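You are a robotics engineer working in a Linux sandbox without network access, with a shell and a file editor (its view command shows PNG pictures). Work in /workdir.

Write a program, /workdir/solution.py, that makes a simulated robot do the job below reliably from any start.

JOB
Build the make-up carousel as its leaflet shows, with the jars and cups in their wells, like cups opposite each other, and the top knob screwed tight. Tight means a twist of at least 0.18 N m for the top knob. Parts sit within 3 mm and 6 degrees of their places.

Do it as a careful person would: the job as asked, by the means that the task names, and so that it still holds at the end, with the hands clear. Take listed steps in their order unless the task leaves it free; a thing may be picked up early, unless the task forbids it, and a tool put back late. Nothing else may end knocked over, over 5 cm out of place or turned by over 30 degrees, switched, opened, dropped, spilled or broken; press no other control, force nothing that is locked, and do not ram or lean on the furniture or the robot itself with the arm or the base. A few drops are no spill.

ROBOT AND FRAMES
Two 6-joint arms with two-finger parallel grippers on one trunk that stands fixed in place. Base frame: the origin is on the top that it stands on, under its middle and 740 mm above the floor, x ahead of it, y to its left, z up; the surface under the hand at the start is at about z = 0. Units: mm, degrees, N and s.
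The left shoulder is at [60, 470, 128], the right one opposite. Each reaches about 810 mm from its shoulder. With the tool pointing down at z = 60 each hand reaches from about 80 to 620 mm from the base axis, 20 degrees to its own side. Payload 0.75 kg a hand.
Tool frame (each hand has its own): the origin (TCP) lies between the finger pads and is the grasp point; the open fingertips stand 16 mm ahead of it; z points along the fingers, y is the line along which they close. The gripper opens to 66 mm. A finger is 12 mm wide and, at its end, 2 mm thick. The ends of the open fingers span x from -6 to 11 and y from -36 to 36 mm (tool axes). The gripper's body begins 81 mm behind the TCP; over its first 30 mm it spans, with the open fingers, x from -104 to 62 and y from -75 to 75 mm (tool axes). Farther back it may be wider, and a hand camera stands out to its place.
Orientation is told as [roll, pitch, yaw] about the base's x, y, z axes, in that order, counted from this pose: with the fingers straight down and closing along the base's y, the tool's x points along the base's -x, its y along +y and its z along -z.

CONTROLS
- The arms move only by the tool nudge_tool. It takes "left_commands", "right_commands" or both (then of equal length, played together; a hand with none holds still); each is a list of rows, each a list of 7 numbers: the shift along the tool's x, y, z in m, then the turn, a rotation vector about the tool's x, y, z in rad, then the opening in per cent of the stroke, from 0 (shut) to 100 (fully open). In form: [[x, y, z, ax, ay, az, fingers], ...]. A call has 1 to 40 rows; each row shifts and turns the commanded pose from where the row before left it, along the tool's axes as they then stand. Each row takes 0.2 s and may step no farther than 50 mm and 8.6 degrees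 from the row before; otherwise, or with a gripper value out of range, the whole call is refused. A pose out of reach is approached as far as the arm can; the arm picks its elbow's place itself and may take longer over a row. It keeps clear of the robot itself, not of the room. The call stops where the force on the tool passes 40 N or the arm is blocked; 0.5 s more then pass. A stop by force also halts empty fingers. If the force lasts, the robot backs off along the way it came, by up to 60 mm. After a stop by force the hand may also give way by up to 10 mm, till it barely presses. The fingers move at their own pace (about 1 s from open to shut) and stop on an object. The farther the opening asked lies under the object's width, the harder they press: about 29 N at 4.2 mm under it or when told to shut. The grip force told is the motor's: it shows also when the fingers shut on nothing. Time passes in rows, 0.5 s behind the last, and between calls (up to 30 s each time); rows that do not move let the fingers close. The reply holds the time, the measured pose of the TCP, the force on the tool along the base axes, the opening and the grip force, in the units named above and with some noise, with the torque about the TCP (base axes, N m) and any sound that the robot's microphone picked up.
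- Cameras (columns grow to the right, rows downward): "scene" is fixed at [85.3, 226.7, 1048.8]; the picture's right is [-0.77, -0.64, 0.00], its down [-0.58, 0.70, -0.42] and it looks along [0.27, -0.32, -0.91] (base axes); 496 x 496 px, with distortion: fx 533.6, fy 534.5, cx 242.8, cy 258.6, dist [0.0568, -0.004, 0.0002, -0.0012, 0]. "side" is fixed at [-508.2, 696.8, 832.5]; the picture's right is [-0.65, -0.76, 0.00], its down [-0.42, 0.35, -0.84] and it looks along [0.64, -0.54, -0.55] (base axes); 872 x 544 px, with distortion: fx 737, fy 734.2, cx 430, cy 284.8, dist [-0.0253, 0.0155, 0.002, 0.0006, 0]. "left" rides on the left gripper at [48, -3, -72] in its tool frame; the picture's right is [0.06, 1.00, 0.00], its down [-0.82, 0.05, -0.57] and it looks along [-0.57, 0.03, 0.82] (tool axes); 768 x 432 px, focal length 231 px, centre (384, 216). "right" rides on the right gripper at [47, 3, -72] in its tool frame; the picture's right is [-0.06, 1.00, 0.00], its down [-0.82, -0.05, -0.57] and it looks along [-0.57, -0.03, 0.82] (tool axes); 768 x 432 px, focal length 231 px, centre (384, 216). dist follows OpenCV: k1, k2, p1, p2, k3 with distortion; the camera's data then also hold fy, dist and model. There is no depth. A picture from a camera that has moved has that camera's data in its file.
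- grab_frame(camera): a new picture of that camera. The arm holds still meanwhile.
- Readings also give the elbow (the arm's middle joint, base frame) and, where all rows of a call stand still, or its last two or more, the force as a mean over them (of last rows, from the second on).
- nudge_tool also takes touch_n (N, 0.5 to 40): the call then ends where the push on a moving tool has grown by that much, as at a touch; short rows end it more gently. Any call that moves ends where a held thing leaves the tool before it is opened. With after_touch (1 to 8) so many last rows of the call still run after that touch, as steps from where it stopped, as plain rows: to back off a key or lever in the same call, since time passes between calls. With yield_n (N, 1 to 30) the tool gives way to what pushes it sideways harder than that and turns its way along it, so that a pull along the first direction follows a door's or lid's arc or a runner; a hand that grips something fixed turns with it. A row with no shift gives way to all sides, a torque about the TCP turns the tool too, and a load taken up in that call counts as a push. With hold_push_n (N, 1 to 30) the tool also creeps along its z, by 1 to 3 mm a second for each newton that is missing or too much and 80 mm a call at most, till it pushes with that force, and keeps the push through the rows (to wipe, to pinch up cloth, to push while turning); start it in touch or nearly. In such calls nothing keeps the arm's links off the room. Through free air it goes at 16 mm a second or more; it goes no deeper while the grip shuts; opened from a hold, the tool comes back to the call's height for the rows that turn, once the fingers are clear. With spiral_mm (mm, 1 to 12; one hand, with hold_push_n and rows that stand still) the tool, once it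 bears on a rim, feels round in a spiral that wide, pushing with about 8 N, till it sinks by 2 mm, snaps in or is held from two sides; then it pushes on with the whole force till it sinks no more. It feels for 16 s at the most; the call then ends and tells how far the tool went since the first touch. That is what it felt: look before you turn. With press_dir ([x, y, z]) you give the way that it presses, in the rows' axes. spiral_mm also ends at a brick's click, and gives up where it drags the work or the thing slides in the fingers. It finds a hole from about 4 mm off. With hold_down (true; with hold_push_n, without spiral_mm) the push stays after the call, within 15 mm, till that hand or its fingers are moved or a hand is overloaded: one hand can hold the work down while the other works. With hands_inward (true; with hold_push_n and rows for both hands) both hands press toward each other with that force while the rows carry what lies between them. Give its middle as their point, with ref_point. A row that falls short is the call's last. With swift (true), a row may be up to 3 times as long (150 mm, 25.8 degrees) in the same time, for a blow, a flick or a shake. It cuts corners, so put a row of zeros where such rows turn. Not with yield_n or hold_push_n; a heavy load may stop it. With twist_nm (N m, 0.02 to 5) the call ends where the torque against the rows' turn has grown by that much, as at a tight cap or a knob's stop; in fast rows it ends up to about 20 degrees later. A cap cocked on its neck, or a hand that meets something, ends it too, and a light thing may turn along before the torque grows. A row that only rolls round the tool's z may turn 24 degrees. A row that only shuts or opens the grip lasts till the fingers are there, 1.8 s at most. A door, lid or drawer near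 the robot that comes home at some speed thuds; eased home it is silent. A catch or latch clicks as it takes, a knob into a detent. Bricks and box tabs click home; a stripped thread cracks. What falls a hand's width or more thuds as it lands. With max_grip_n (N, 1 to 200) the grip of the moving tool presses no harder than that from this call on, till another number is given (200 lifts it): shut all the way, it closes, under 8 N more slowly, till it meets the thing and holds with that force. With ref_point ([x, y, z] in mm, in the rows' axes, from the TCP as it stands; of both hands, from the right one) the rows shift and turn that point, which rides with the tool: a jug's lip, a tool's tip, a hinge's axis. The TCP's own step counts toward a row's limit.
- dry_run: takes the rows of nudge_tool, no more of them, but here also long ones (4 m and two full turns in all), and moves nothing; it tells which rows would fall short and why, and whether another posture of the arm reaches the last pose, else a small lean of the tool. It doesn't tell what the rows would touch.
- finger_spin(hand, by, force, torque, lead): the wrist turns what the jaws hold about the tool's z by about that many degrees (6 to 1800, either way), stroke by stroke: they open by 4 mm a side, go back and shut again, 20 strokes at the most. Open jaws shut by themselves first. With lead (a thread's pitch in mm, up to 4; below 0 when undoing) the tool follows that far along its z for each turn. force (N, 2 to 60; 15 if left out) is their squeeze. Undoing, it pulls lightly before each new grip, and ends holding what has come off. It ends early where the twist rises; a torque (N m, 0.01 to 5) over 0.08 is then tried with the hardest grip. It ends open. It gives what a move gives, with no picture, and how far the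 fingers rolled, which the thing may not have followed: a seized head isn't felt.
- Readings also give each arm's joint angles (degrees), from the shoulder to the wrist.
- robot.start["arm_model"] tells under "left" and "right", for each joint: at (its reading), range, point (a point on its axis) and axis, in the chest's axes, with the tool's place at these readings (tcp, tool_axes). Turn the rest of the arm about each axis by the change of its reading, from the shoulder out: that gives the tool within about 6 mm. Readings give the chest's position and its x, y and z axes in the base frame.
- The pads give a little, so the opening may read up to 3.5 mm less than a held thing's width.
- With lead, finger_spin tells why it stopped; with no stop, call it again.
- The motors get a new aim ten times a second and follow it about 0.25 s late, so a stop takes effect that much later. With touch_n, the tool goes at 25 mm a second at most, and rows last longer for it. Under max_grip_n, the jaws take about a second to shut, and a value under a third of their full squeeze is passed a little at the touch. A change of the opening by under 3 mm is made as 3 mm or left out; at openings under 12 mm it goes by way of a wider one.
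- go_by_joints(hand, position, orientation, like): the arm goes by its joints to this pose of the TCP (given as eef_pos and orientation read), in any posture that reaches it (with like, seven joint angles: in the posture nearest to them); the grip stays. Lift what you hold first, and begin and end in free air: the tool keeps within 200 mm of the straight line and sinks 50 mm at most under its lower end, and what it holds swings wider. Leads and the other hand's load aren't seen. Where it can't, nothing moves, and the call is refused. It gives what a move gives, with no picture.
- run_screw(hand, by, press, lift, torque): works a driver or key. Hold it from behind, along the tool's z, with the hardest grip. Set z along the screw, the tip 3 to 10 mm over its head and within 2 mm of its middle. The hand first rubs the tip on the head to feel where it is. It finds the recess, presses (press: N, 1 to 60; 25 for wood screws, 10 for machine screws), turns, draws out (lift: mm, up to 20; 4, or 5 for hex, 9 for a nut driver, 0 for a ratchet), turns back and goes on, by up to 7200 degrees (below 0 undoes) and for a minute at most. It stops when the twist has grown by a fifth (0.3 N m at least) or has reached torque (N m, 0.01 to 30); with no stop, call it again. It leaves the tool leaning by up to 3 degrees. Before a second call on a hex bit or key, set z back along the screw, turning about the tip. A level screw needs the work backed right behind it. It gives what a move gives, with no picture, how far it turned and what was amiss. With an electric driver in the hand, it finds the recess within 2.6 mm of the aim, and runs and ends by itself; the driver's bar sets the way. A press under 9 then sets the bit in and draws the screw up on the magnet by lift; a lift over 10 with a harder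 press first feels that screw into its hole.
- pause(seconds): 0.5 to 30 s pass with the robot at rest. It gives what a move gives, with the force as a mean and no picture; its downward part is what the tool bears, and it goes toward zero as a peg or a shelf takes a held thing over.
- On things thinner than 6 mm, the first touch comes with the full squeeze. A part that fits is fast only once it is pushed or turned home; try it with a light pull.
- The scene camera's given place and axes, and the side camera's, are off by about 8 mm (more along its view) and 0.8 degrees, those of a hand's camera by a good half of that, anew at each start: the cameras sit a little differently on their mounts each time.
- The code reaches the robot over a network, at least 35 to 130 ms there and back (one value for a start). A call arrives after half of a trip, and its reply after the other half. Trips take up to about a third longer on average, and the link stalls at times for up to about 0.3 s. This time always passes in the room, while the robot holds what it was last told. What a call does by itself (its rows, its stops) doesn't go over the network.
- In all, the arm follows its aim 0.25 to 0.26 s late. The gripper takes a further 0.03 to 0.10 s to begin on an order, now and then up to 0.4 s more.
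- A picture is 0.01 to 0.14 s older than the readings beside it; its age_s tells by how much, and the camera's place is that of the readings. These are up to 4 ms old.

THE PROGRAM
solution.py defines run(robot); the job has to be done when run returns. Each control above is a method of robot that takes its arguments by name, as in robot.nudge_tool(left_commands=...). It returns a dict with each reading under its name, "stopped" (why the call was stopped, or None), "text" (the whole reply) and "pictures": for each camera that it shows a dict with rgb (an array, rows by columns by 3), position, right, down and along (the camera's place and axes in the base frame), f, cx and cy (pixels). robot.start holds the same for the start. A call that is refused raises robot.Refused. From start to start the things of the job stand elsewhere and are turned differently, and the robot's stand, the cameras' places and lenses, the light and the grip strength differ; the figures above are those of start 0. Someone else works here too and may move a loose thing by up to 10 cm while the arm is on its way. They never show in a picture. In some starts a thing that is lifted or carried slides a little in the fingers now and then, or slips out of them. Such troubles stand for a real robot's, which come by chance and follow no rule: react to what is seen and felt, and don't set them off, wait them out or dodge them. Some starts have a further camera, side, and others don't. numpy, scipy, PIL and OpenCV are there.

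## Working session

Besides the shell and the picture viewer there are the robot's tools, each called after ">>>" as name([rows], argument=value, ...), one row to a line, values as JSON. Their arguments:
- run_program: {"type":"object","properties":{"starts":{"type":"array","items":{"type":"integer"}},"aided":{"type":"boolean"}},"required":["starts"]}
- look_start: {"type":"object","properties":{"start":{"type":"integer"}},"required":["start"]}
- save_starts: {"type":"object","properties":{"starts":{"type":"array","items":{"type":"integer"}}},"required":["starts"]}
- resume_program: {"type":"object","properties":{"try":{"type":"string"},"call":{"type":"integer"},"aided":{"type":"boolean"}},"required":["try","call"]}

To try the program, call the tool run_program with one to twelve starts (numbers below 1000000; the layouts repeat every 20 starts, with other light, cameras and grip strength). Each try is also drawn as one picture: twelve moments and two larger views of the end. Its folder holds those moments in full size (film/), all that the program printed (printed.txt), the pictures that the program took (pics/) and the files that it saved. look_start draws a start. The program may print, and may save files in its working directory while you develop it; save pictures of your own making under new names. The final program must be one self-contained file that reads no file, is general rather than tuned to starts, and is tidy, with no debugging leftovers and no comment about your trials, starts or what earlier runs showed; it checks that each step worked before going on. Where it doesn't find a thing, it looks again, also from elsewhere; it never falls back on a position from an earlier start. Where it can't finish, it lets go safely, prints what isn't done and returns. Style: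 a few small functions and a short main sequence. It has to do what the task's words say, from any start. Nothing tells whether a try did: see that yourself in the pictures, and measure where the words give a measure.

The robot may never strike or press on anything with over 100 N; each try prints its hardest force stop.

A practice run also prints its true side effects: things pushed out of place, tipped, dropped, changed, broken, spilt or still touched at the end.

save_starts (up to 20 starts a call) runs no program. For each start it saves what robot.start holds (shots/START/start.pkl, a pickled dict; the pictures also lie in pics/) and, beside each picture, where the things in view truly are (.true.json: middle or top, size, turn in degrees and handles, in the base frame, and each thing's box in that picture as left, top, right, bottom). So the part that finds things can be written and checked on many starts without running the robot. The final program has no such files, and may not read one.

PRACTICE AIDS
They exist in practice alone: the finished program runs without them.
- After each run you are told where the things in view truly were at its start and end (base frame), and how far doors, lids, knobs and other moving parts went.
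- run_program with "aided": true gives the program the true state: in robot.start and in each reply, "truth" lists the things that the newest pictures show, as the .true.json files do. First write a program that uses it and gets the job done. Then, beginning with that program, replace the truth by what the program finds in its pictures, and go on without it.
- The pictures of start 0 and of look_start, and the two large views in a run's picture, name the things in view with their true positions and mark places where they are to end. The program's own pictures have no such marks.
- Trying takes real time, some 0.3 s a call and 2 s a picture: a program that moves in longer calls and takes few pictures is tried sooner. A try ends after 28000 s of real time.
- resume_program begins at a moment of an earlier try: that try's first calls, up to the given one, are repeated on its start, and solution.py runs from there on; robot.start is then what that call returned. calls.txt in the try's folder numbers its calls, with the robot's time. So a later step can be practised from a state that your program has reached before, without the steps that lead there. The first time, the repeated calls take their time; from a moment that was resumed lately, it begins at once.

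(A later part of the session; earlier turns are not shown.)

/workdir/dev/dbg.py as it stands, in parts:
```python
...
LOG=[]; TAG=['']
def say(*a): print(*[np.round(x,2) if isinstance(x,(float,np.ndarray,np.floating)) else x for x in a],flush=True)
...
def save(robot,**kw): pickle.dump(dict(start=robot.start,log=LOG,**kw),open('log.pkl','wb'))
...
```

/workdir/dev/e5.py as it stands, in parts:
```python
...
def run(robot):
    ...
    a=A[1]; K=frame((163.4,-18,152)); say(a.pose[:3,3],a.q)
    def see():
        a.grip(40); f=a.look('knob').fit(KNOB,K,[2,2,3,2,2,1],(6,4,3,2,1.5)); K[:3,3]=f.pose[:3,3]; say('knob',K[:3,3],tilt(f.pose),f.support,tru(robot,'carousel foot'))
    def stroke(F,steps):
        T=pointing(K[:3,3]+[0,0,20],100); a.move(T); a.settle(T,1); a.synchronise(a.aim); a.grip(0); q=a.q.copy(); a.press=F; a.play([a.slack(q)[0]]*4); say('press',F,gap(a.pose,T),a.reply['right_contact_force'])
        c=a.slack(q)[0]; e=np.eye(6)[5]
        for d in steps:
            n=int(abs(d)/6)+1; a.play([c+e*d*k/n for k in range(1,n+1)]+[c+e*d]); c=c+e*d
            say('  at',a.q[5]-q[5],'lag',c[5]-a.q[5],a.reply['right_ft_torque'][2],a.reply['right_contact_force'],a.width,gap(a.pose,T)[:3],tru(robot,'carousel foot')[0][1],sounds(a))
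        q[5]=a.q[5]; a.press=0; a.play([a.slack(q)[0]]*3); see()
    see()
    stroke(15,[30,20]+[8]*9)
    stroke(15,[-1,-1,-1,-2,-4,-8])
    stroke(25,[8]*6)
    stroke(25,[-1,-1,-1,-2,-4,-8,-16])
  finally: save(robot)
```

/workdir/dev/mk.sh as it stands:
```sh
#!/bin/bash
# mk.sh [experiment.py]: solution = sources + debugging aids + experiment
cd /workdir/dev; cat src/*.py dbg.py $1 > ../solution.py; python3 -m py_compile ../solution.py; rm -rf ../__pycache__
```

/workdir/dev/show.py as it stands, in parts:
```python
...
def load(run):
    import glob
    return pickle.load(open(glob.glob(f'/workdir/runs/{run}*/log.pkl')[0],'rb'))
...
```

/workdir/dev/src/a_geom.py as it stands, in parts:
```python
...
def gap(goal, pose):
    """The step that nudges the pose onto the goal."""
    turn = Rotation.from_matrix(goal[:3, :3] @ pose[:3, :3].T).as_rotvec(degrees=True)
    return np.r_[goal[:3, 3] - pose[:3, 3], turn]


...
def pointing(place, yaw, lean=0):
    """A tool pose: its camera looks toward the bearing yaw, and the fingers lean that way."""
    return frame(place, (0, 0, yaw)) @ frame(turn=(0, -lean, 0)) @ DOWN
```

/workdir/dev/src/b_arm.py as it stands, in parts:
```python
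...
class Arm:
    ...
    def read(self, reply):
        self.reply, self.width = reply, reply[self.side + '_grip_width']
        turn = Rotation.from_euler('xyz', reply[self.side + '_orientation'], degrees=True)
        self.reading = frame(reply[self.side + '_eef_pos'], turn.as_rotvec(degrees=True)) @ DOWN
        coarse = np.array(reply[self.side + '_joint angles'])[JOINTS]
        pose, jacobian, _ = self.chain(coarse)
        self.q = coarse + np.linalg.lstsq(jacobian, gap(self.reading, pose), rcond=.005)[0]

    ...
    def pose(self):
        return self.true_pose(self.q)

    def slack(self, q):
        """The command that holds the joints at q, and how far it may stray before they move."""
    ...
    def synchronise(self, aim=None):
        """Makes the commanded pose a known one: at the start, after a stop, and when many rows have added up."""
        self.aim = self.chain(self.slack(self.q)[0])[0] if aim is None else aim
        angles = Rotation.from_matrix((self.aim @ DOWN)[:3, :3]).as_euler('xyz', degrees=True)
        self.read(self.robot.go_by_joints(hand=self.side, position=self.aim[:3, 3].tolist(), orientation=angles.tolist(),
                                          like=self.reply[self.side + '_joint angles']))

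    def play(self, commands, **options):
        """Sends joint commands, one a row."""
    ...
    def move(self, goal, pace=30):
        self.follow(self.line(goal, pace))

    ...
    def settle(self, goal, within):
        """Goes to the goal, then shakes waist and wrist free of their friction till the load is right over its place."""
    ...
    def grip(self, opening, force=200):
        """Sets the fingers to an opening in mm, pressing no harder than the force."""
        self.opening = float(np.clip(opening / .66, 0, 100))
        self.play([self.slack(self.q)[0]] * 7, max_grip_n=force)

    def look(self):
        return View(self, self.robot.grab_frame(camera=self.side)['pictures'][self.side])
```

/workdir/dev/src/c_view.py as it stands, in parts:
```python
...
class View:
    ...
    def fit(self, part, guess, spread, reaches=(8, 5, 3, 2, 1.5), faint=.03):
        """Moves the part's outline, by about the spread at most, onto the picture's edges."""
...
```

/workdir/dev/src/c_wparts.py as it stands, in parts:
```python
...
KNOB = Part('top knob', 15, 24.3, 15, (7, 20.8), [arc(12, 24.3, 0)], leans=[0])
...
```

```bash
cd /workdir; cat runs/019_start1/printed.txt; echo; tail -40 runs/018_start1/printed.txt; cat dev/e4.py | tail -25
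```

```text
[162.89 -17.78 174.03] [ 77.25  21.79  70.46  -0.72  88.55 109.94]
knob [163.43 -18.06 151.94] 0.29 0.88 [([164.0, -18.0, 83.0], -86.0, 0)]
press 15 [-0.44  0.09  1.28  0.   -0.16  0.14] [0.1, 0.0, 11.4]
  at 29.37 lag 0.63 0.04 [0.4, 1.2, 12.6] 28.8 [-0.54  0.09  1.19] -86.0 []
  at 49.18 lag 0.82 0.1 [1.0, 1.0, 12.3] 28.8 [-0.64  0.09  1.09] -86.0 []
  at 57.02 lag 0.98 0.14 [1.3, 1.1, 11.2] 28.8 [-0.64  0.08  0.98] -86.0 []
  at 65.88 lag 0.12 -0.03 [0.8, -0.4, 8.7] 28.4 [-0.64 -0.11 -0.52] -86.0 []
  at 72.59 lag 1.41 0.2 [0.9, 3.2, 10.9] 28.1 [-0.85  0.09 -1.43] -86.0 []
  at 80.66 lag 1.34 0.19 [0.7, 2.8, 10.5] 28.1 [-1.05 -0.02 -1.73] -86.0 []
  at 87.85 lag 2.15 0.3 [1.4, 2.3, 9.1] 28.1 [-1.25 -0.02 -1.93] -86.0 []
  at 96.11 lag 1.89 0.27 [0.1, 1.9, 10.4] 28.4 [-2.15 -0.02 -2.63] -86.0 []
  at 105.18 lag 0.82 0.06 [0.2, 2.8, 10.5] 28.1 [-4.66  0.57 -2.72] -86.0 []
  at 112.27 lag 1.73 0.24 [-1.9, 2.9, 7.6] 27.7 [-6.27  1.47 -2.9 ] -86.0 []
  at 121.06 lag 0.94 0.1 [-1.7, 1.5, 6.0] 26.6 [-6.97  2.57 -2.99] -87.0 []
knob [163.92 -18.66 151.74] 0.07 0.92 [([165.0, -18.0, 83.0], -87.0, 0)]
press 15 [-0.13 -0.31  0.97 -0.11 -0.08  0.04] [0.8, 2.1, 13.5]
  at -0.5 lag -0.5 -0.09 [0.6, 3.2, 11.9] 28.1 [-0.13 -0.41  0.87] -87.0 []
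  at -1.47 lag -0.53 -0.06 [0.4, 2.2, 12.1] 28.1 [-0.13 -0.41  0.66] -87.0 []
  at -2.31 lag -0.69 -0.1 [0.3, 1.7, 12.5] 28.1 [-0.13 -0.51  0.47] -87.0 []
  at -3.9 lag -1.1 -0.15 [0.4, 3.1, 12.8] 28.1 [-0.03 -0.41  0.27] -87.0 []
  at -7.19 lag -1.81 -0.25 [-0.6, 1.2, 10.8] 28.1 [-0.04 -0.61 -0.24] -87.0 []
  at -15.71 lag -1.29 -0.17 [0.3, 0.2, 11.3] 28.4 [-0.14 -0.81 -0.53] -87.0 []
knob [163.53 -18.26 151.79] 0.25 0.92 [([165.0, -19.0, 83.0], -87.0, 0)]
press 25 [ 0.25 -0.9  -5.59 -0.86  0.06  0.33] [1.1, 2.7, 15.2]
  at 7.63 lag 0.37 0.08 [1.1, 2.8, 8.7] 25.9 [  0.33  -2.59 -12.53] -87.0 []
  at 15.55 lag 0.45 -0.01 [0.1, 0.4, 6.1] 24.8 [  0.03  -2.69 -14.84] -87.0 []
  at 22.06 lag 1.94 0.27 [0.3, 1.4, 9.2] 24.8 [ -0.37  -2.99 -15.35] -87.0 []
  at 29.54 lag 2.46 0.35 [0.7, -0.2, 8.3] 24.8 [ -0.77  -3.19 -15.54] -87.0 []
  at 37.36 lag 2.64 0.34 [-0.9, -3.2, 6.8] 25.2 [ -1.28  -3.49 -15.56] -87.0 []
  at 46.6 lag 1.4 0.15 [-1.0, 0.7, 4.8] 24.8 [ -2.28  -3.69 -16.96] -87.0 []
knob [164.44 -19.82 151.52] 1.78 0.25 [([174.0, -24.0, 83.0], -86.0, 0)]
press 25 [ 10.06  -3.7  -15.41  -2.04  -0.16  -0.87] [3.1, 2.5, 11.4]
  at -0.45 lag -0.55 -0.05 [1.6, 3.1, 12.0] 24.8 [ 10.06  -3.8  -15.51] -85.0 []
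  at -1.17 lag -0.83 -0.14 [2.0, 3.4, 11.0] 24.8 [ 10.06  -3.8  -15.81] -85.0 []
  at -2.06 lag -0.94 -0.1 [2.3, 2.5, 11.3] 24.5 [  9.96  -3.79 -16.11] -85.0 []
  at -3.47 lag -1.53 -0.19 [3.0, 3.6, 10.7] 24.1 [ 10.06  -3.69 -17.01] -85.0 []
  at -7.72 lag -1.28 -0.15 [2.3, 1.6, 10.7] 24.1 [ 10.06  -3.69 -17.31] -85.0 []
  at -15.82 lag -1.18 -0.13 [1.8, 0.3, 8.5] 24.1 [ 10.06  -3.69 -17.91] -85.0 []
  at -32.22 lag -0.78 -0.1 [2.6, 3.1, 10.5] 24.1 [ 10.16  -3.69 -18.21] -85.0 []
knob [165.2  -20.78 148.08] 4.15 0.46 [([171.0, -23.0, 83.0], -85.0, 0)]

  lag 0.43 [-0.25, -0.06, 0.06] [1.0, 3.0, 0.0] 28.4 []
  lag 0.43 [-0.12, 0.01, 0.02] [-0.6, -2.4, 0.0] 28.4 []
8 knob [163.3  -19.35 154.52] 0.34 0.92 [([164.0, -19.0, 83.0], -85.0, 0)]
  grip 28.4 [-0.2  -0.03  2.5 ]
  lag 0.63 [-0.26, -0.13, 0.01] [0.4, 2.4, -0.2] 28.4 []
  lag 0.43 [-0.35, 0.12, 0.05] [1.4, 3.2, 0.2] 28.4 []
9 knob [163.14 -19.21 153.94] 0.12 0.87 [([164.0, -19.0, 83.0], -85.0, 0)]
  grip 28.4 [-0.35  0.43  2.18]
  lag 0.43 [-0.08, -0.09, 0.04] [-1.0, -2.8, -0.5] 28.4 []
  lag 0.33 [-0.05, -0.08, 0.03] [0.0, -2.3, 0.0] 28.4 []
10 knob [163.24 -18.81 153.33] 0.2 0.83 [([164.0, -19.0, 83.0], -85.0, 0)]
  grip 28.4 [-0.65  0.64  2.  ]
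  lag 0.63 [-0.18, -0.03, 0.03] [-0.2, 0.1, 0.1] 28.4 []
  lag 0.32 [0.0, -0.04, 0.01] [-0.7, -2.7, 0.6] 28.4 []
11 knob [163.31 -18.3  152.64] 0.22 0.79 [([164.0, -18.0, 83.0], -86.0, 0)]
  grip 28.4 [0.08 0.43 1.09]
  lag 0.43 [-0.12, -0.07, 0.03] [-0.3, -0.1, 0.7] 28.4 []
  lag 0.42 [0.06, 0.07, 0.04] [-0.4, -3.3, 0.0] 28.4 []
12 knob [163.48 -17.99 152.03] 0.27 0.88 [([164.0, -18.0, 83.0], -86.0, 0)]
  grip 28.4 [-0.1  -0.09  0.59]
  lag 0.33 [-0.1, 0.05, 0.08] [0.7, 1.4, 0.1] 28.4 []
  lag 1.12 [0.11, 0.1, 0.1] [0.8, -2.0, -1.4] 28.4 []
13 knob [163.83 -17.89 151.78] 0.12 0.93 [([164.0, -17.0, 83.0], 177.0, 0)]
  grip 28.8 [-0.14  0.02  1.84]
  lag 1.03 [-0.15, -0.15, 0.11] [0.0, 0.0, 0.8] 28.1 []
  lag 1.03 [0.22, 0.02, 0.14] [-1.1, -3.9, -2.1] 24.8 []
14 knob [163.35 -17.26 156.77] 0.5 0.37 [([172.0, -24.0, 83.0], 39.0, 0)]
  grip 27.4 [0.45 0.79 1.97]
STOP stopped in row 4 (right hand): the held thing left the tool; the commanded pose is now the measured one
  lag 0.32 [-0.01, 0.05, 0.05] [-0.9, 2.1, -1.7] 0.0 []
  lag 0.03 [-0.09, 0.07, 0.0] [1.0, 1.8, 0.8] 0.0 []
15 knob [163.15 -14.95 160.2 ] 1.43 0.32 [([171.0, -30.0, 88.0], 46.0, 4)]
  grip 28.4 [-2.46  0.37  1.74]
  lag 1.03 [0.13, 0.07, 0.16] [0.3, -0.6, -0.1] 25.9 []
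STOP stopped in row 4 (right hand): the held thing left the tool; the commanded pose is now the measured one
  lag 0.14 [0.03, 0.04, -0.01] [0.6, 0.6, -0.8] 0.0 []
16 knob [164.36 -14.77 155.45] 0.72 0.33 [([156.0, -24.0, 83.0], -22.0, 0)]
  grip 0.0 [-7.06  7.87 15.76]
  lag 0.43 [0.05, -0.05, 0.03] [0.4, -1.7, -1.9] 0.0 []
  lag 0.41 [-0.02, 0.02, 0.02] [0.6, 1.6, -0.1] 0.0 []
    at=lambda h: aimed(a,t2,S(h))
    travel(a,at(178),obst(t)); measure_(a,base)
    a.move(at(172),pace=4); a.centre(S(0)[:3,3],a.held); say(' centred',off(a,S(166)))
    if t.part is KNOB:
        a.move(at(150),pace=2); say(' down',off(a,S(0)))
        for i in range(4):
            r=a.robot.finger_spin(hand=a.side,by=1800,force=25,torque=.25,lead=1.25); a.read(r); print(r['stopped'],r['text'][:420]); say(off(a,S(0)),a.width,tru(a.robot,'carousel foot'))
            if r['stopped']: break
        a.opening=a.width/.66; a.synchronise()
    else:
        for h in (155,z-2): a.move(at(h),pace=3 if h==155 else 7); say(' down',h,off(a,S(h)))
    release(a,t,upright(a.pose@a.held,z),base,60 if z>140 else 200-a.pose[2,3])
def shake(a,T):
    m,b=a.slack(a.nearest(T)); TAG[0]='shake'
    a.play([m+b*k for k in (3,3,-2.5,-2.5,2.1,2.1,-1.8,-1.8,1.5,1.5,-1.3,-1.3,1.1,1.1,-.9,-.9,.7,.7,-.5,-.5,0,0)]); return a.q-a.nearest(T)
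def run(robot):
  try:
    A=resumed_arms(robot,pickle.load(open('/workdir/shots/1/start.pkl','rb')),pickle.load(open('/workdir/dev/err1.pkl','rb')))
    for a,o,s in ((A[1],A[0],1),(A[0],A[1],-1)):
        travel(o,PARK[o.side],obst())
        for T in (pointing((410,-435*s,165),90*s,-10),pointing((200,-50,215),-30*s,-10),pointing((260,-200*s,110),0,0),pointing((160,-20,215),60*s,10),pointing((400,0,100),40*s,20),pointing((300,-200*s,110),170*s,20)):
            TAG[0]='travel'; travel(a,T,obst()); e1=shake(a,T); a.synchronise(a.aim); e2=shake(a,T); say(a.side,'shake',e1,'synced',e2)
            for h in (-10,-20,-10,0):
                TAG[0]='stroke'; a.move(raised(T,h),pace=3); say('   ',h,a.q-a.nearest(raised(T,h)),gap(a.pose,raised(T,h))[:3])
  finally: save(robot)
```

View /workdir/runs/019_start1/film.png

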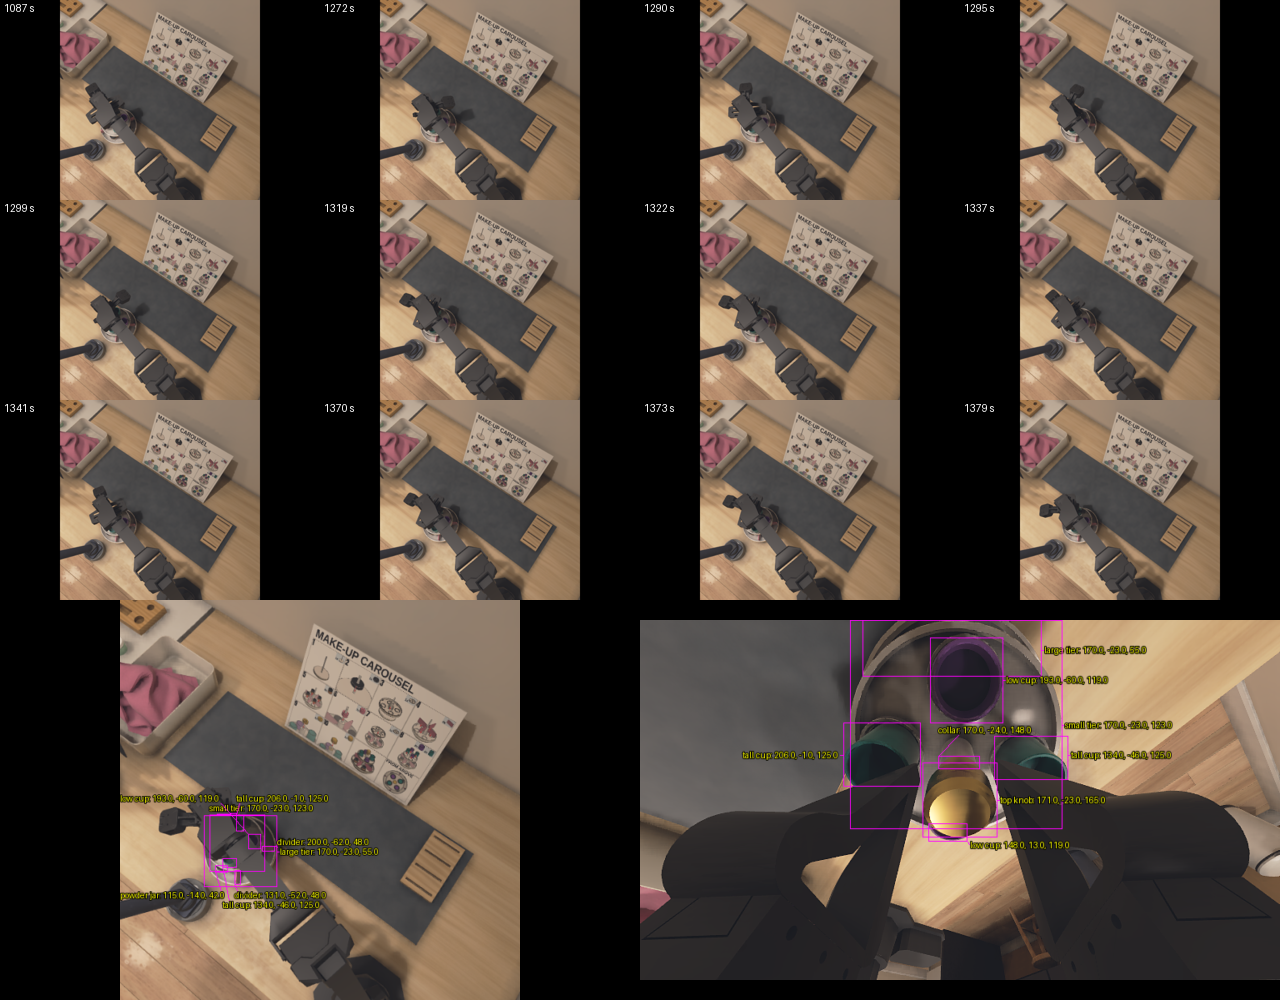

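```bash
cd /workdir/dev; cat show.py; python3 -c "
import pickle
for r in ('018','019'):
  L=pickle.load(open(f'../runs/{r}_start1/log.pkl','rb'))['log']
  for e in L:
    if e['kind']=='pic' and e['truth']:
        print(r,e['tag'],round(e['time']),[(t['name'],t['centre'],t['yaw'],t['tilt']) for t in e['truth'] if t['name'] in('top knob','carousel foot','collar','small tier')])
"; cat ../shots/1/pics/000_scene.true.json | head -c 1500
```

```text
import pickle,numpy as np,cv2
def load(run):
    import glob
    return pickle.load(open(glob.glob(f'/workdir/runs/{run}*/log.pkl')[0],'rb'))
def pics(run,tag=None): return [e for e in load(run)['log'] if e['kind']=='pic' and (tag is None or e['tag']==tag)]
def grid(ims,cols=2,out='/tmp/m.png',labels=None):
    h=max(i.shape[0] for i in ims);w=max(i.shape[1] for i in ims)
    W=np.zeros((h*((len(ims)+cols-1)//cols),w*cols,3),np.uint8)
    for j,i in enumerate(ims):
        i=np.ascontiguousarray(i)
        if i.ndim==2: i=np.dstack([i]*3)
        if labels: cv2.putText(i,str(labels[j]),(3,14),0,.5,(255,255,0),1,cv2.LINE_AA)
        W[(j//cols)*h:(j//cols)*h+i.shape[0],(j%cols)*w:(j%cols)*w+i.shape[1]]=i
    cv2.imwrite(out,W[:,:,::-1])
def zoom(im,c,half,s):
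    hx,hy=(half,half) if np.isscalar(half) else half
    M=np.array([[s,0,-(c[0]-hx)*s],[0,s,-(c[1]-hy)*s]],float)
    return cv2.warpAffine(im,M,(int(2*hx*s),int(2*hy*s)),flags=cv2.INTER_CUBIC)
def scatter(sets,size=(330,300),lim=None,title=''):
    im=np.full((size[1],size[0],3),255,np.uint8); A=np.vstack([s for s in sets if len(s)])
    lo,hi=(A.min(0),A.max(0)) if lim is None else map(np.array,lim); f=lambda p:(int(10+(p[0]-lo[0])/(hi[0]-lo[0]+1e-9)*(size[0]-20)),int(size[1]-10-(p[1]-lo[1])/(hi[1]-lo[1]+1e-9)*(size[1]-20)))
    cv2.line(im,f((0,lo[1])),f((0,hi[1])),(180,180,180)); cv2.line(im,f((lo[0],0)),f((hi[0],0)),(180,180,180))
    for s,c in zip(sets,[(255,0,0),(0,140,0),(0,0,255),(200,0,200),(0,0,0)]):
        for p in s: cv2.circle(im,f(p),2,c,-1)
    cv2.putText(im,f'{title} x[{lo[0]:.2f},{hi[0]:.2f}] y[{lo[1]:.2f},{hi[1]:.2f}]',(3,14),0,.42,(0,0,0),1,cv2.LINE_AA); return im
018 knob 1093 [('carousel foot', [162.0, -20.0, 83.0], -60.0, 0), ('collar', [162.0, -19.0, 149.0], 70.0, 0), ('small tier', [162.0, -20.0, 123.0], 12.0, 0)]
018 knob 1109 [('carousel foot', [163.0, -21.0, 83.0], -75.0, 0), ('collar', [163.0, -20.0, 149.0], 55.0, 0), ('small tier', [163.0, -20.0, 123.0], -3.0, 0)]
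018 knob 1123 [('carousel foot', [164.0, -20.0, 83.0], -81.0, 0), ('collar', [164.0, -20.0, 149.0], 48.0, 0), ('small tier', [164.0, -20.0, 123.0], -9.0, 0)]
018 knob 1138 [('carousel foot', [164.0, -21.0, 83.0], -82.0, 0), ('collar', [164.0, -21.0, 149.0], 48.0, 0), ('small tier', [164.0, -21.0, 123.0], -10.0, 0)]
018 knob 1153 [('carousel foot', [164.0, -20.0, 83.0], -83.0, 0), ('collar', [164.0, -21.0, 149.0], 46.0, 0), ('small tier', [163.0, -20.0, 123.0], -11.0, 0)]
018 knob 1167 [('carousel foot', [164.0, -19.0, 83.0], -84.0, 0), ('collar', [163.0, -20.0, 149.0], 45.0, 0), ('small tier', [163.0, -19.0, 123.0], -12.0, 0)]
018 knob 1182 [('carousel foot', [164.0, -19.0, 83.0], -85.0, 0), ('collar', [164.0, -20.0, 149.0], 45.0, 0), ('small tier', [163.0, -19.0, 123.0], -12.0, 0)]
018 knob 1197 [('carousel foot', [164.0, -19.0, 83.0], -85.0, 0), ('collar', [164.0, -19.0, 149.0], 45.0, 0), ('small tier', [163.0, -19.0, 123.0], -13.0, 0)]
018 knob 1211 [('carousel foot', [164.0, -19.0, 83.0], -85.0, 0), ('collar', [164.0, -19.0, 149.0], 45.0, 0), ('small tier', [163.0, -19.0, 123.0], -13.0, 0)]
018 knob 1226 [('carousel foot', [164.0, -19.0, 83.0], -85.0, 0), ('collar', [164.0, -19.0, 149.0], 45.0, 0), ('small tier', [164.0, -19.0, 123.0], -13.0, 0)]
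018 knob 1241 [('carousel foot', [164.0, -19.0, 83.0], -85.0, 0), ('collar', [164.0, -19.0, 149.0], 44.0, 0), ('small tier', [164.0, -19.0, 123.0], -13.0, 0)]
018 knob 1255 [('carousel foot', [164.0, -18.0, 83.0], -86.0, 0), ('collar', [164.0, -18.0, 149.0], 44.0, 0), ('small tier', [164.0, -18.0, 123.0], -14.0, 0)]
018 knob 1270 [('carousel foot', [164.0, -18.0, 83.0], -86.0, 0), ('collar', [164.0, -18.0, 149.0], 43.0, 0), ('small tier', [164.0, -18.0, 123.0], -14.0, 0)]
018 knob 1284 [('carousel foot', [164.0, -17.0, 83.0], 177.0, 0), ('collar', [164.0, -17.0, 148.0], -53.0, 0), ('small tier', [165.0, -17.0, 123.0], -111.0, 0)]
018 knob 1299 [('carousel foot', [172.0, -24.0, 83.0], 39.0, 0), ('collar', [173.0, -24.0, 148.0], 169.0, 0), ('small tier', [172.0, -24.0, 123.0], 111.0, 0)]
018 knob 1313 [('carousel foot', [171.0, -30.0, 88.0], 46.0, 4), ('collar', [172.0, -35.0, 153.0], 175.0, 4), ('small tier', [172.0, -34.0, 128.0], 118.0, 4)]
018 knob 1329 [('carousel foot', [156.0, -24.0, 83.0], -22.0, 0), ('collar', [156.0, -24.0, 148.0], 107.0, 0), ('small tier', [155.0, -24.0, 123.0], 49.0, 0)]
019 knob 1272 [('carousel foot', [164.0, -18.0, 83.0], -86.0, 0), ('collar', [164.0, -18.0, 149.0], 43.0, 0), ('small tier', [164.0, -18.0, 123.0], -14.0, 0)]
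019 knob 1303 [('carousel foot', [165.0, -18.0, 83.0], -87.0, 0), ('collar', [164.0, -19.0, 148.0], 42.0, 0), ('small tier', [164.0, -18.0, 123.0], -15.0, 0), ('top knob', [165.0, -18.0, 165.0], 148.0, 0)]
019 knob 1326 [('carousel foot', [165.0, -19.0, 83.0], -87.0, 0), ('collar', [164.0, -19.0, 148.0], 42.0, 0), ('small tier', [164.0, -18.0, 123.0], -15.0, 0), ('top knob', [165.0, -19.0, 165.0], 156.0, 0)]
019 knob 1345 [('carousel foot', [174.0, -24.0, 83.0], -86.0, 0), ('collar', [174.0, -24.0, 149.0], 43.0, 0), ('small tier', [174.0, -23.0, 123.0], -15.0, 0), ('top knob', [174.0, -23.0, 165.0], 143.0, 0)]
019 knob 1379 [('carousel foot', [171.0, -23.0, 83.0], -85.0, 0), ('collar', [170.0, -24.0, 148.0], 44.0, 0), ('small tier', [170.0, -23.0, 123.0], -13.0, 0), ('top knob', [171.0, -23.0, 165.0], 170.0, 0)]
{"time_s": 0.0, "things": [{"name": "carousel foot", "centre": [390.0, -85.0, 91.0], "size": [140.0, 140.0, 166.0], "yaw": -90.0, "tilt": 0, "foot_top_z": [8.0, 174.0], "box": [207, 217, 267, 281]}, {"name": "bearing ring", "centre": [170.0, 125.0, 5.0], "size": [48.0, 48.0, 10.0], "yaw": -19.0, "tilt": 0, "foot_top_z": [0.0, 10.0], "box": [88, 263, 112, 285]}, {"name": "spacer sleeve", "centre": [411.0, 324.0, 16.0], "size": [25.0, 25.0, 16.0], "yaw": 30.0, "tilt": 0, "foot_top_z": [8.0, 24.0], "box": [99, 141, 111, 152]}, {"name": "collar", "centre": [441.0, 259.0, 13.0], "size": [24.0, 24.0, 9.0], "yaw": 137.0, "tilt": 0, "foot_top_z": [8.0, 17.0]}, {"name": "large tier", "centre": [425.0, 140.0, 39.0], "size": [180.0, 180.0, 62.0], "yaw": -90.0, "tilt": 0, "foot_top_z": [8.0, 70.0], "box": [128, 147, 209, 221]}, {"name": "small tier", "centre": [428.0, -301.0, 29.0], "size": [136.0, 136.0, 42.0], "yaw": -4.0, "tilt": 0, "foot_top_z": [8.0, 50.0], "box": [323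, 264, 364, 325]}, {"name": "divider", "centre": [365.0, -435.0, 31.0], "size": [72.0, 4.0, 40.0], "yaw": -90.0, "tilt": 0, "foot_top_z": [11.0, 51.0], "box": [354, 341, 391, 368]}, {"name": "powder jar", "centre": [289.0, 44.0, 23.0], "size": [33.0, 33.0, 29.0], "yaw": 44.0, "tilt": 0, "foot_top_z": [8.0, 37.0], "box": [154, 240, 171, 259]}, {"name": "tall cup", "centre": [271.0, -126.0, 27.0], "size": [34.0, 34.0, 38.0], "yaw": 163.0, "tilt": 0, "foot_top_z": [8.0, 46.0], "box": [211, 291, 228, 311]}, {"name": "divid
```

```bash
cd /workdir/dev; python3 - <<'E'
s=open('e5.py').read()
i=s.index("    def see():")
s=s[:i]+'''    def see():
        a.grip(40); v=a.look('knob'); f=v.fit(KNOB,K,[2,2,3,2,2,1],(6,4,3,2,1.5)); K[:2,3]=f.pose[:2,3]
        T={t['name']:t['yaw'] for t in LOG[-1]['truth'] or []}; say('knob',f.pose[:3,3],f.support,len(LOG[-1]['truth'] or []),T.get('carousel foot'),T.get('top knob'))
    def stroke(h,F,steps):
        T=pointing(K[:3,3]+[0,0,h],100); a.move(T); a.settle(T,1); a.synchronise(a.aim); a.grip(0); q=a.q.copy(); a.press=F; a.play([a.slack(q)[0]]*4); say('h',h,'press',F,gap(a.pose,T)[:3],a.reply['right_contact_force'],a.reply['right_grasp_force'])
        c=a.slack(q)[0]; e=np.eye(6)[5]; R=[]
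        for d in steps:
            n=int(abs(d)/6)+1; a.play([c+e*d*k/n for k in range(1,n+1)]+[c+e*d]*2); c=c+e*d
            R.append([c[5]-a.q[5],a.reply['right_ft_torque'][2],a.width,*gap(a.pose,T)[:3]])
        R=np.array(R); say(' lag',R[:,0]); say(' tq',R[:,1]); say(' w',R[::3,2],'z',R[::3,5],'xy',R[-1,3:5])
        q[5]=a.q[5]; a.press=0; a.play([a.slack(q)[0]]*3); see()
    see()
    for h,F in ((20,8),(15,8),(20,11),(15,5),(11,8)):
        stroke(h,F,[30]+[4]*20)
        stroke(h,8,[-2,-2,-4,-12,-20,-20,-15])
  finally: save(robot)
'''
open('e6.py','w').write(s)
E
cat dry.py; python3 dry.py e6.py 1 2>&1 | tail -3 && ./mk.sh e6.py
```

```text
import sys,os
from off import *
exec(open('/workdir/dev/'+sys.argv[1]).read()); os.chdir('/tmp')
for n in sys.argv[2:]:
    LOG.clear(); r=Kinematic(int(n)); run(r); print('dry',r.r['time'],r.calls,len(LOG))
 w [0. 0. 0.] z [-9.37 -9.37 -9.37] xy [-0.57 -2.13]
knob [163.03 -18.49 152.88] 0.29 0 None None
dry 308.899999999994 201 212
```

>>> resume_program(try="018_start1", call=633, aided=true)

```text
start 1: the program ran to its end; ended at 1611 s after 228 calls; force stops 0; side effects: none; picture: runs/020_start1/film.png
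truly, at the start (base frame, mm): carousel foot middle [390.0, -85.0, 91.0], turned -90.0 degrees; bearing ring middle [170.0, 125.0, 5.0], turned -19.0 degrees; spacer sleeve middle [411.0, 324.0, 16.0], turned 30.0 degrees; collar middle [441.0, 259.0, 13.0], turned 137.0 degrees; large tier middle [425.0, 140.0, 39.0], turned -90.0 degrees; small tier middle [428.0, -301.0, 29.0], turned -4.0 degrees; divider middle [365.0, -435.0, 31.0], turned -90.0 degrees; powder jar middle [289.0, 44.0, 23.0], turned 44.0 degrees; tall cup middle [271.0, -126.0, 27.0], turned 163.0 degrees; divider middle [410.0, -435.0, 31.0], turned -90.0 degrees; powder jar middle [280.0, 110.0, 23.0], turned -90.0 degrees; low cup middle [344.0, -193.0, 21.0], turned 121.0 degrees; divider middle [455.0, -435.0, 31.0], turned -90.0 degrees; powder jar middle [280.0, 175.0, 23.0], turned -90.0 degrees; tall cup middle [251.0, -492.0, 27.0], turned 39.0 degrees; divider middle [500.0, -435.0, 31.0], turned -90.0 degrees
truly, at the end (base frame, mm): carousel foot middle [164.0, -19.0, 83.0], turned -88.0 degrees; collar middle [164.0, -19.0, 149.0], turned 37.0 degrees; large tier middle [164.0, -19.0, 55.0], turned -147.0 degrees; small tier middle [164.0, -19.0, 123.0], turned -19.0 degrees; divider middle [206.0, 9.0, 48.0], turned -147.0 degrees; tall cup middle [202.0, 0.0, 125.0], turned 149.0 degrees; divider middle [191.0, -60.0, 48.0], turned 123.0 degrees; powder jar middle [175.0, 35.0, 43.0], turned 49.0 degrees; low cup middle [145.0, 20.0, 119.0], turned -163.0 degrees; divider middle [122.0, -45.0, 48.0], turned -147.0 degrees; powder jar middle [110.0, -7.0, 43.0], turned -82.0 degrees; tall cup middle [126.0, -38.0, 125.0], turned 85.0 degrees; divider middle [136.0,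 25.0, 55.0], turned -58.0 degrees; powder jar middle [218.0, -30.0, 43.0], turned -59.0 degrees; low cup middle [183.0, -58.0, 119.0], turned -31.0 degrees; top knob middle [164.0, -19.0, 165.0], turned -143.0 degrees
  0.34 0.31 0.22 0.08 0.13]
 w [28.8 28.8 28.8 28.8 28.1 28.1 28.4] z [ 0.32  0.23  0.23  0.02 -0.28 -0.48 -0.47] xy [-4.6   1.27]
knob [163.66 -18.12 152.  ] 0.9 16 -87.0 146.0
h 15 press 8 [ 0.03 -0.75  3.02] [0.2, 3.3, 9.8] 24.7
 lag [-0.94 -1.4  -1.99 -1.04 -0.76 -0.64 -0.41]
 tq [-0.16 -0.19 -0.33 -0.18 -0.05 -0.05 -0.03]
 w [28.1 28.1 28.1] z [2.91 2.71 3.02] xy [ 0.83 -0.25]
knob [163.15 -18.03 152.21] 0.96 16 -87.0 -145.0
h 20 press 11 [0.24 0.06 2.22] [-0.1, -1.1, 7.3] 25.6
 lag [0.65 0.44 0.75 0.82 0.95 1.01 1.32 1.52 1.84 1.74 1.   1.   0.51 1.16 1.62 2.1  2.   2.   0.55 0.63 0.9 ]
 tq [ 0.02  0.1   0.05  0.09  0.09  0.14  0.14  0.22  0.26  0.21  0.13  0.16 -0.01  0.14  0.28  0.3   0.29  0.3   0.04  0.09  0.14]
 w [29.2 29.2 29.2 29.2 28.4 28.1 28.4] z [ 2.13  2.12  2.02  1.92  0.42 -0.29 -0.38] xy [-4.98  0.74]
knob [163.44 -18.38 151.89] 0.95 16 -87.0 148.0
h 20 press 8 [-0.25 -0.2   0.02] [0.7, 3.2, 9.2] 25.1
 lag [-0.63 -1.5  -1.86 -1.43 -0.59 -0.42 -0.53]
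 tq [-0.08 -0.17 -0.26 -0.17 -0.04 -0.02 -0.04]
 w [28.1 28.1 28.1] z [-0.07 -0.38 -0.18] xy [ 0.04 -0.1 ]
knob [162.91 -18.48 152.08] 0.88 16 -87.0 -144.0
h 15 press 5 [0.07 0.11 0.13] [-0.5, 0.3, 2.4] 24.8
 lag [0.48 0.41 0.68 0.8  0.87 1.08 0.78 1.65 1.58 1.31 1.21 0.68 0.65 1.26 2.04 2.3  2.31 2.36 1.91 2.01 0.75]
 tq [0.09 0.04 0.05 0.06 0.11 0.15 0.15 0.2  0.2  0.18 0.21 0.06 0.09 0.23 0.26 0.26 0.29 0.38 0.27 0.26 0.15]
 w [28.8 28.8 28.8 28.8 28.1 28.1 28.4] z [ 0.03  0.02 -0.08 -0.18  0.12 -0.08  0.02] xy [-3.44  0.99]
knob [163.15 -18.24 151.99] 0.9 16 -87.0 143.0
h 15 press 8 [-0.27  0.37  1.74] [0.5, 1.1, 8.1] 24.4
 lag [-1.6  -2.25 -1.85 -1.03 -0.91 -0.4  -0.27]
 tq [-0.27 -0.33 -0.28 -0.16 -0.07  0.   -0.05]
 w [28.1 28.1 28.1] z [1.64 1.54 1.64] xy [-0.28  0.17]
knob [162.8  -18.07 152.02] 0.95 16 -87.0 -144.0
h 11 press 8 [ 0.08 -0.11  3.33] [0.0, 2.0, 9.7] 24.8
 lag [0.41 0.53 0.8  0.41 1.07 0.78 1.54 1.43 1.72 1.71 1.61 1.27 0.16 0.74 1.92 1.91 2.6  1.88 1.68 1.59 1.1 ]
 tq [0.08 0.07 0.06 0.09 0.1  0.13 0.16 0.2  0.24 0.24 0.18 0.12 0.01 0.07 0.24 0.29 0.31 0.29 0.26 0.21 0.12]
 w [28.8 28.8 28.8 28.8 27.  26.6 27. ] z [3.24 3.13 3.14 3.03 2.03 1.34 0.53] xy [-1.84 -0.01]
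knob [163.35 -19.24 151.82] 0.89 16 -88.0 145.0
h 11 press 8 [0.02 0.37 0.52] [1.5, 2.7, 8.7] 24.3
 lag [-0.77 -1.43 -1.77 -1.32 -0.55 -0.28 -0.2 ]
 tq [-0.1  -0.19 -0.26 -0.15 -0.06 -0.06 -0.05]
 w [26.3 26.3 26.3] z [ 0.22 -0.28 -0.28] xy [-0.28 -0.03]
knob [163.05 -19.32 152.13] 0.89 16 -88.0 -143.0
```

```bash
cd /workdir; cat runs/020_start1/printed.txt
```

```text
[162.89 -17.78 174.03] [ 77.25  21.79  70.46  -0.72  88.55 109.94]
knob [163.49 -18.1  152.04] 0.87 16 -86.0 -140.0
h 20 press 8 [-0.5  -0.07  0.52] [0.8, 2.8, 7.7] 24.9
 lag [0.53 0.64 0.49 0.8  0.8  0.9  1.2  1.32 1.13 1.18 0.26 1.1  1.42 1.69 1.96 1.98 2.63 2.23 1.72 0.38 0.77]
 tq [0.04 0.04 0.07 0.06 0.04 0.08 0.15 0.17 0.21 0.13 0.05 0.13 0.24 0.21 0.26 0.32 0.33 0.31 0.28 0.08 0.1 ]
 w [28.8 28.8 28.8 28.8 28.1 28.1 28.4] z [ 0.42  0.43  0.33  0.13 -0.37 -0.47 -0.57] xy [-5.12  1.11]
knob [163.72 -17.87 151.87] 0.95 16 -87.0 147.0
h 20 press 8 [-0.23 -0.8   0.51] [0.3, 2.4, 9.3] 25.1
 lag [-0.94 -1.53 -1.92 -0.95 -0.37 -0.47 -0.46]
 tq [-0.17 -0.2  -0.29 -0.15 -0.06 -0.05 -0.05]
 w [28.1 28.1 28.1] z [0.41 0.31 0.41] xy [ 0.17 -0.5 ]
knob [163.16 -18.16 152.17] 0.91 16 -87.0 -144.0
h 15 press 8 [0.32 0.29 0.43] [0.4, 1.5, 8.8] 25.1
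 lag [0.6  0.42 0.79 0.8  1.11 1.07 1.11 1.46 1.41 1.4  1.3  1.01 0.48 1.49 1.87 2.25 2.37 2.15 1.8  0.26 0.7 ]
 tq [0.06 0.07 0.1  0.05 0.14 0.16 0.16 0.23 0.21 0.21 0.18 0.14 0.06 0.17 0.25 0.3  0.34 0.31 0.22 0.08 0.13]
 w [28.8 28.8 28.8 28.8 28.1 28.1 28.4] z [ 0.32  0.23  0.23  0.02 -0.28 -0.48 -0.47] xy [-4.6   1.27]
knob [163.66 -18.12 152.  ] 0.9 16 -87.0 146.0
h 15 press 8 [ 0.03 -0.75  3.02] [0.2, 3.3, 9.8] 24.7
 lag [-0.94 -1.4  -1.99 -1.04 -0.76 -0.64 -0.41]
 tq [-0.16 -0.19 -0.33 -0.18 -0.05 -0.05 -0.03]
 w [28.1 28.1 28.1] z [2.91 2.71 3.02] xy [ 0.83 -0.25]
knob [163.15 -18.03 152.21] 0.96 16 -87.0 -145.0
h 20 press 11 [0.24 0.06 2.22] [-0.1, -1.1, 7.3] 25.6
 lag [0.65 0.44 0.75 0.82 0.95 1.01 1.32 1.52 1.84 1.74 1.   1.   0.51 1.16 1.62 2.1  2.   2.   0.55 0.63 0.9 ]
 tq [ 0.02  0.1   0.05  0.09  0.09  0.14  0.14  0.22  0.26  0.21  0.13  0.16 -0.01  0.14  0.28  0.3   0.29  0.3   0.04  0.09  0.14]
 w [29.2 29.2 29.2 29.2 28.4 28.1 28.4] z [ 2.13  2.12  2.02  1.92  0.42 -0.29 -0.38] xy [-4.98  0.74]
knob [163.44 -18.38 151.89] 0.95 16 -87.0 148.0
h 20 press 8 [-0.25 -0.2   0.02] [0.7, 3.2, 9.2] 25.1
 lag [-0.63 -1.5  -1.86 -1.43 -0.59 -0.42 -0.53]
 tq [-0.08 -0.17 -0.26 -0.17 -0.04 -0.02 -0.04]
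 w [28.1 28.1 28.1] z [-0.07 -0.38 -0.18] xy [ 0.04 -0.1 ]
knob [162.91 -18.48 152.08] 0.88 16 -87.0 -144.0
h 15 press 5 [0.07 0.11 0.13] [-0.5, 0.3, 2.4] 24.8
 lag [0.48 0.41 0.68 0.8  0.87 1.08 0.78 1.65 1.58 1.31 1.21 0.68 0.65 1.26 2.04 2.3  2.31 2.36 1.91 2.01 0.75]
 tq [0.09 0.04 0.05 0.06 0.11 0.15 0.15 0.2  0.2  0.18 0.21 0.06 0.09 0.23 0.26 0.26 0.29 0.38 0.27 0.26 0.15]
 w [28.8 28.8 28.8 28.8 28.1 28.1 28.4] z [ 0.03  0.02 -0.08 -0.18  0.12 -0.08  0.02] xy [-3.44  0.99]
knob [163.15 -18.24 151.99] 0.9 16 -87.0 143.0
h 15 press 8 [-0.27  0.37  1.74] [0.5, 1.1, 8.1] 24.4
 lag [-1.6  -2.25 -1.85 -1.03 -0.91 -0.4  -0.27]
 tq [-0.27 -0.33 -0.28 -0.16 -0.07  0.   -0.05]
 w [28.1 28.1 28.1] z [1.64 1.54 1.64] xy [-0.28  0.17]
knob [162.8  -18.07 152.02] 0.95 16 -87.0 -144.0
h 11 press 8 [ 0.08 -0.11  3.33] [0.0, 2.0, 9.7] 24.8
 lag [0.41 0.53 0.8  0.41 1.07 0.78 1.54 1.43 1.72 1.71 1.61 1.27 0.16 0.74 1.92 1.91 2.6  1.88 1.68 1.59 1.1 ]
 tq [0.08 0.07 0.06 0.09 0.1  0.13 0.16 0.2  0.24 0.24 0.18 0.12 0.01 0.07 0.24 0.29 0.31 0.29 0.26 0.21 0.12]
 w [28.8 28.8 28.8 28.8 27.  26.6 27. ] z [3.24 3.13 3.14 3.03 2.03 1.34 0.53] xy [-1.84 -0.01]
knob [163.35 -19.24 151.82] 0.89 16 -88.0 145.0
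h 11 press 8 [0.02 0.37 0.52] [1.5, 2.7, 8.7] 24.3
 lag [-0.77 -1.43 -1.77 -1.32 -0.55 -0.28 -0.2 ]
 tq [-0.1  -0.19 -0.26 -0.15 -0.06 -0.06 -0.05]
 w [26.3 26.3 26.3] z [ 0.22 -0.28 -0.28] xy [-0.28 -0.03]
knob [163.05 -19.32 152.13] 0.89 16 -88.0 -143.0
```

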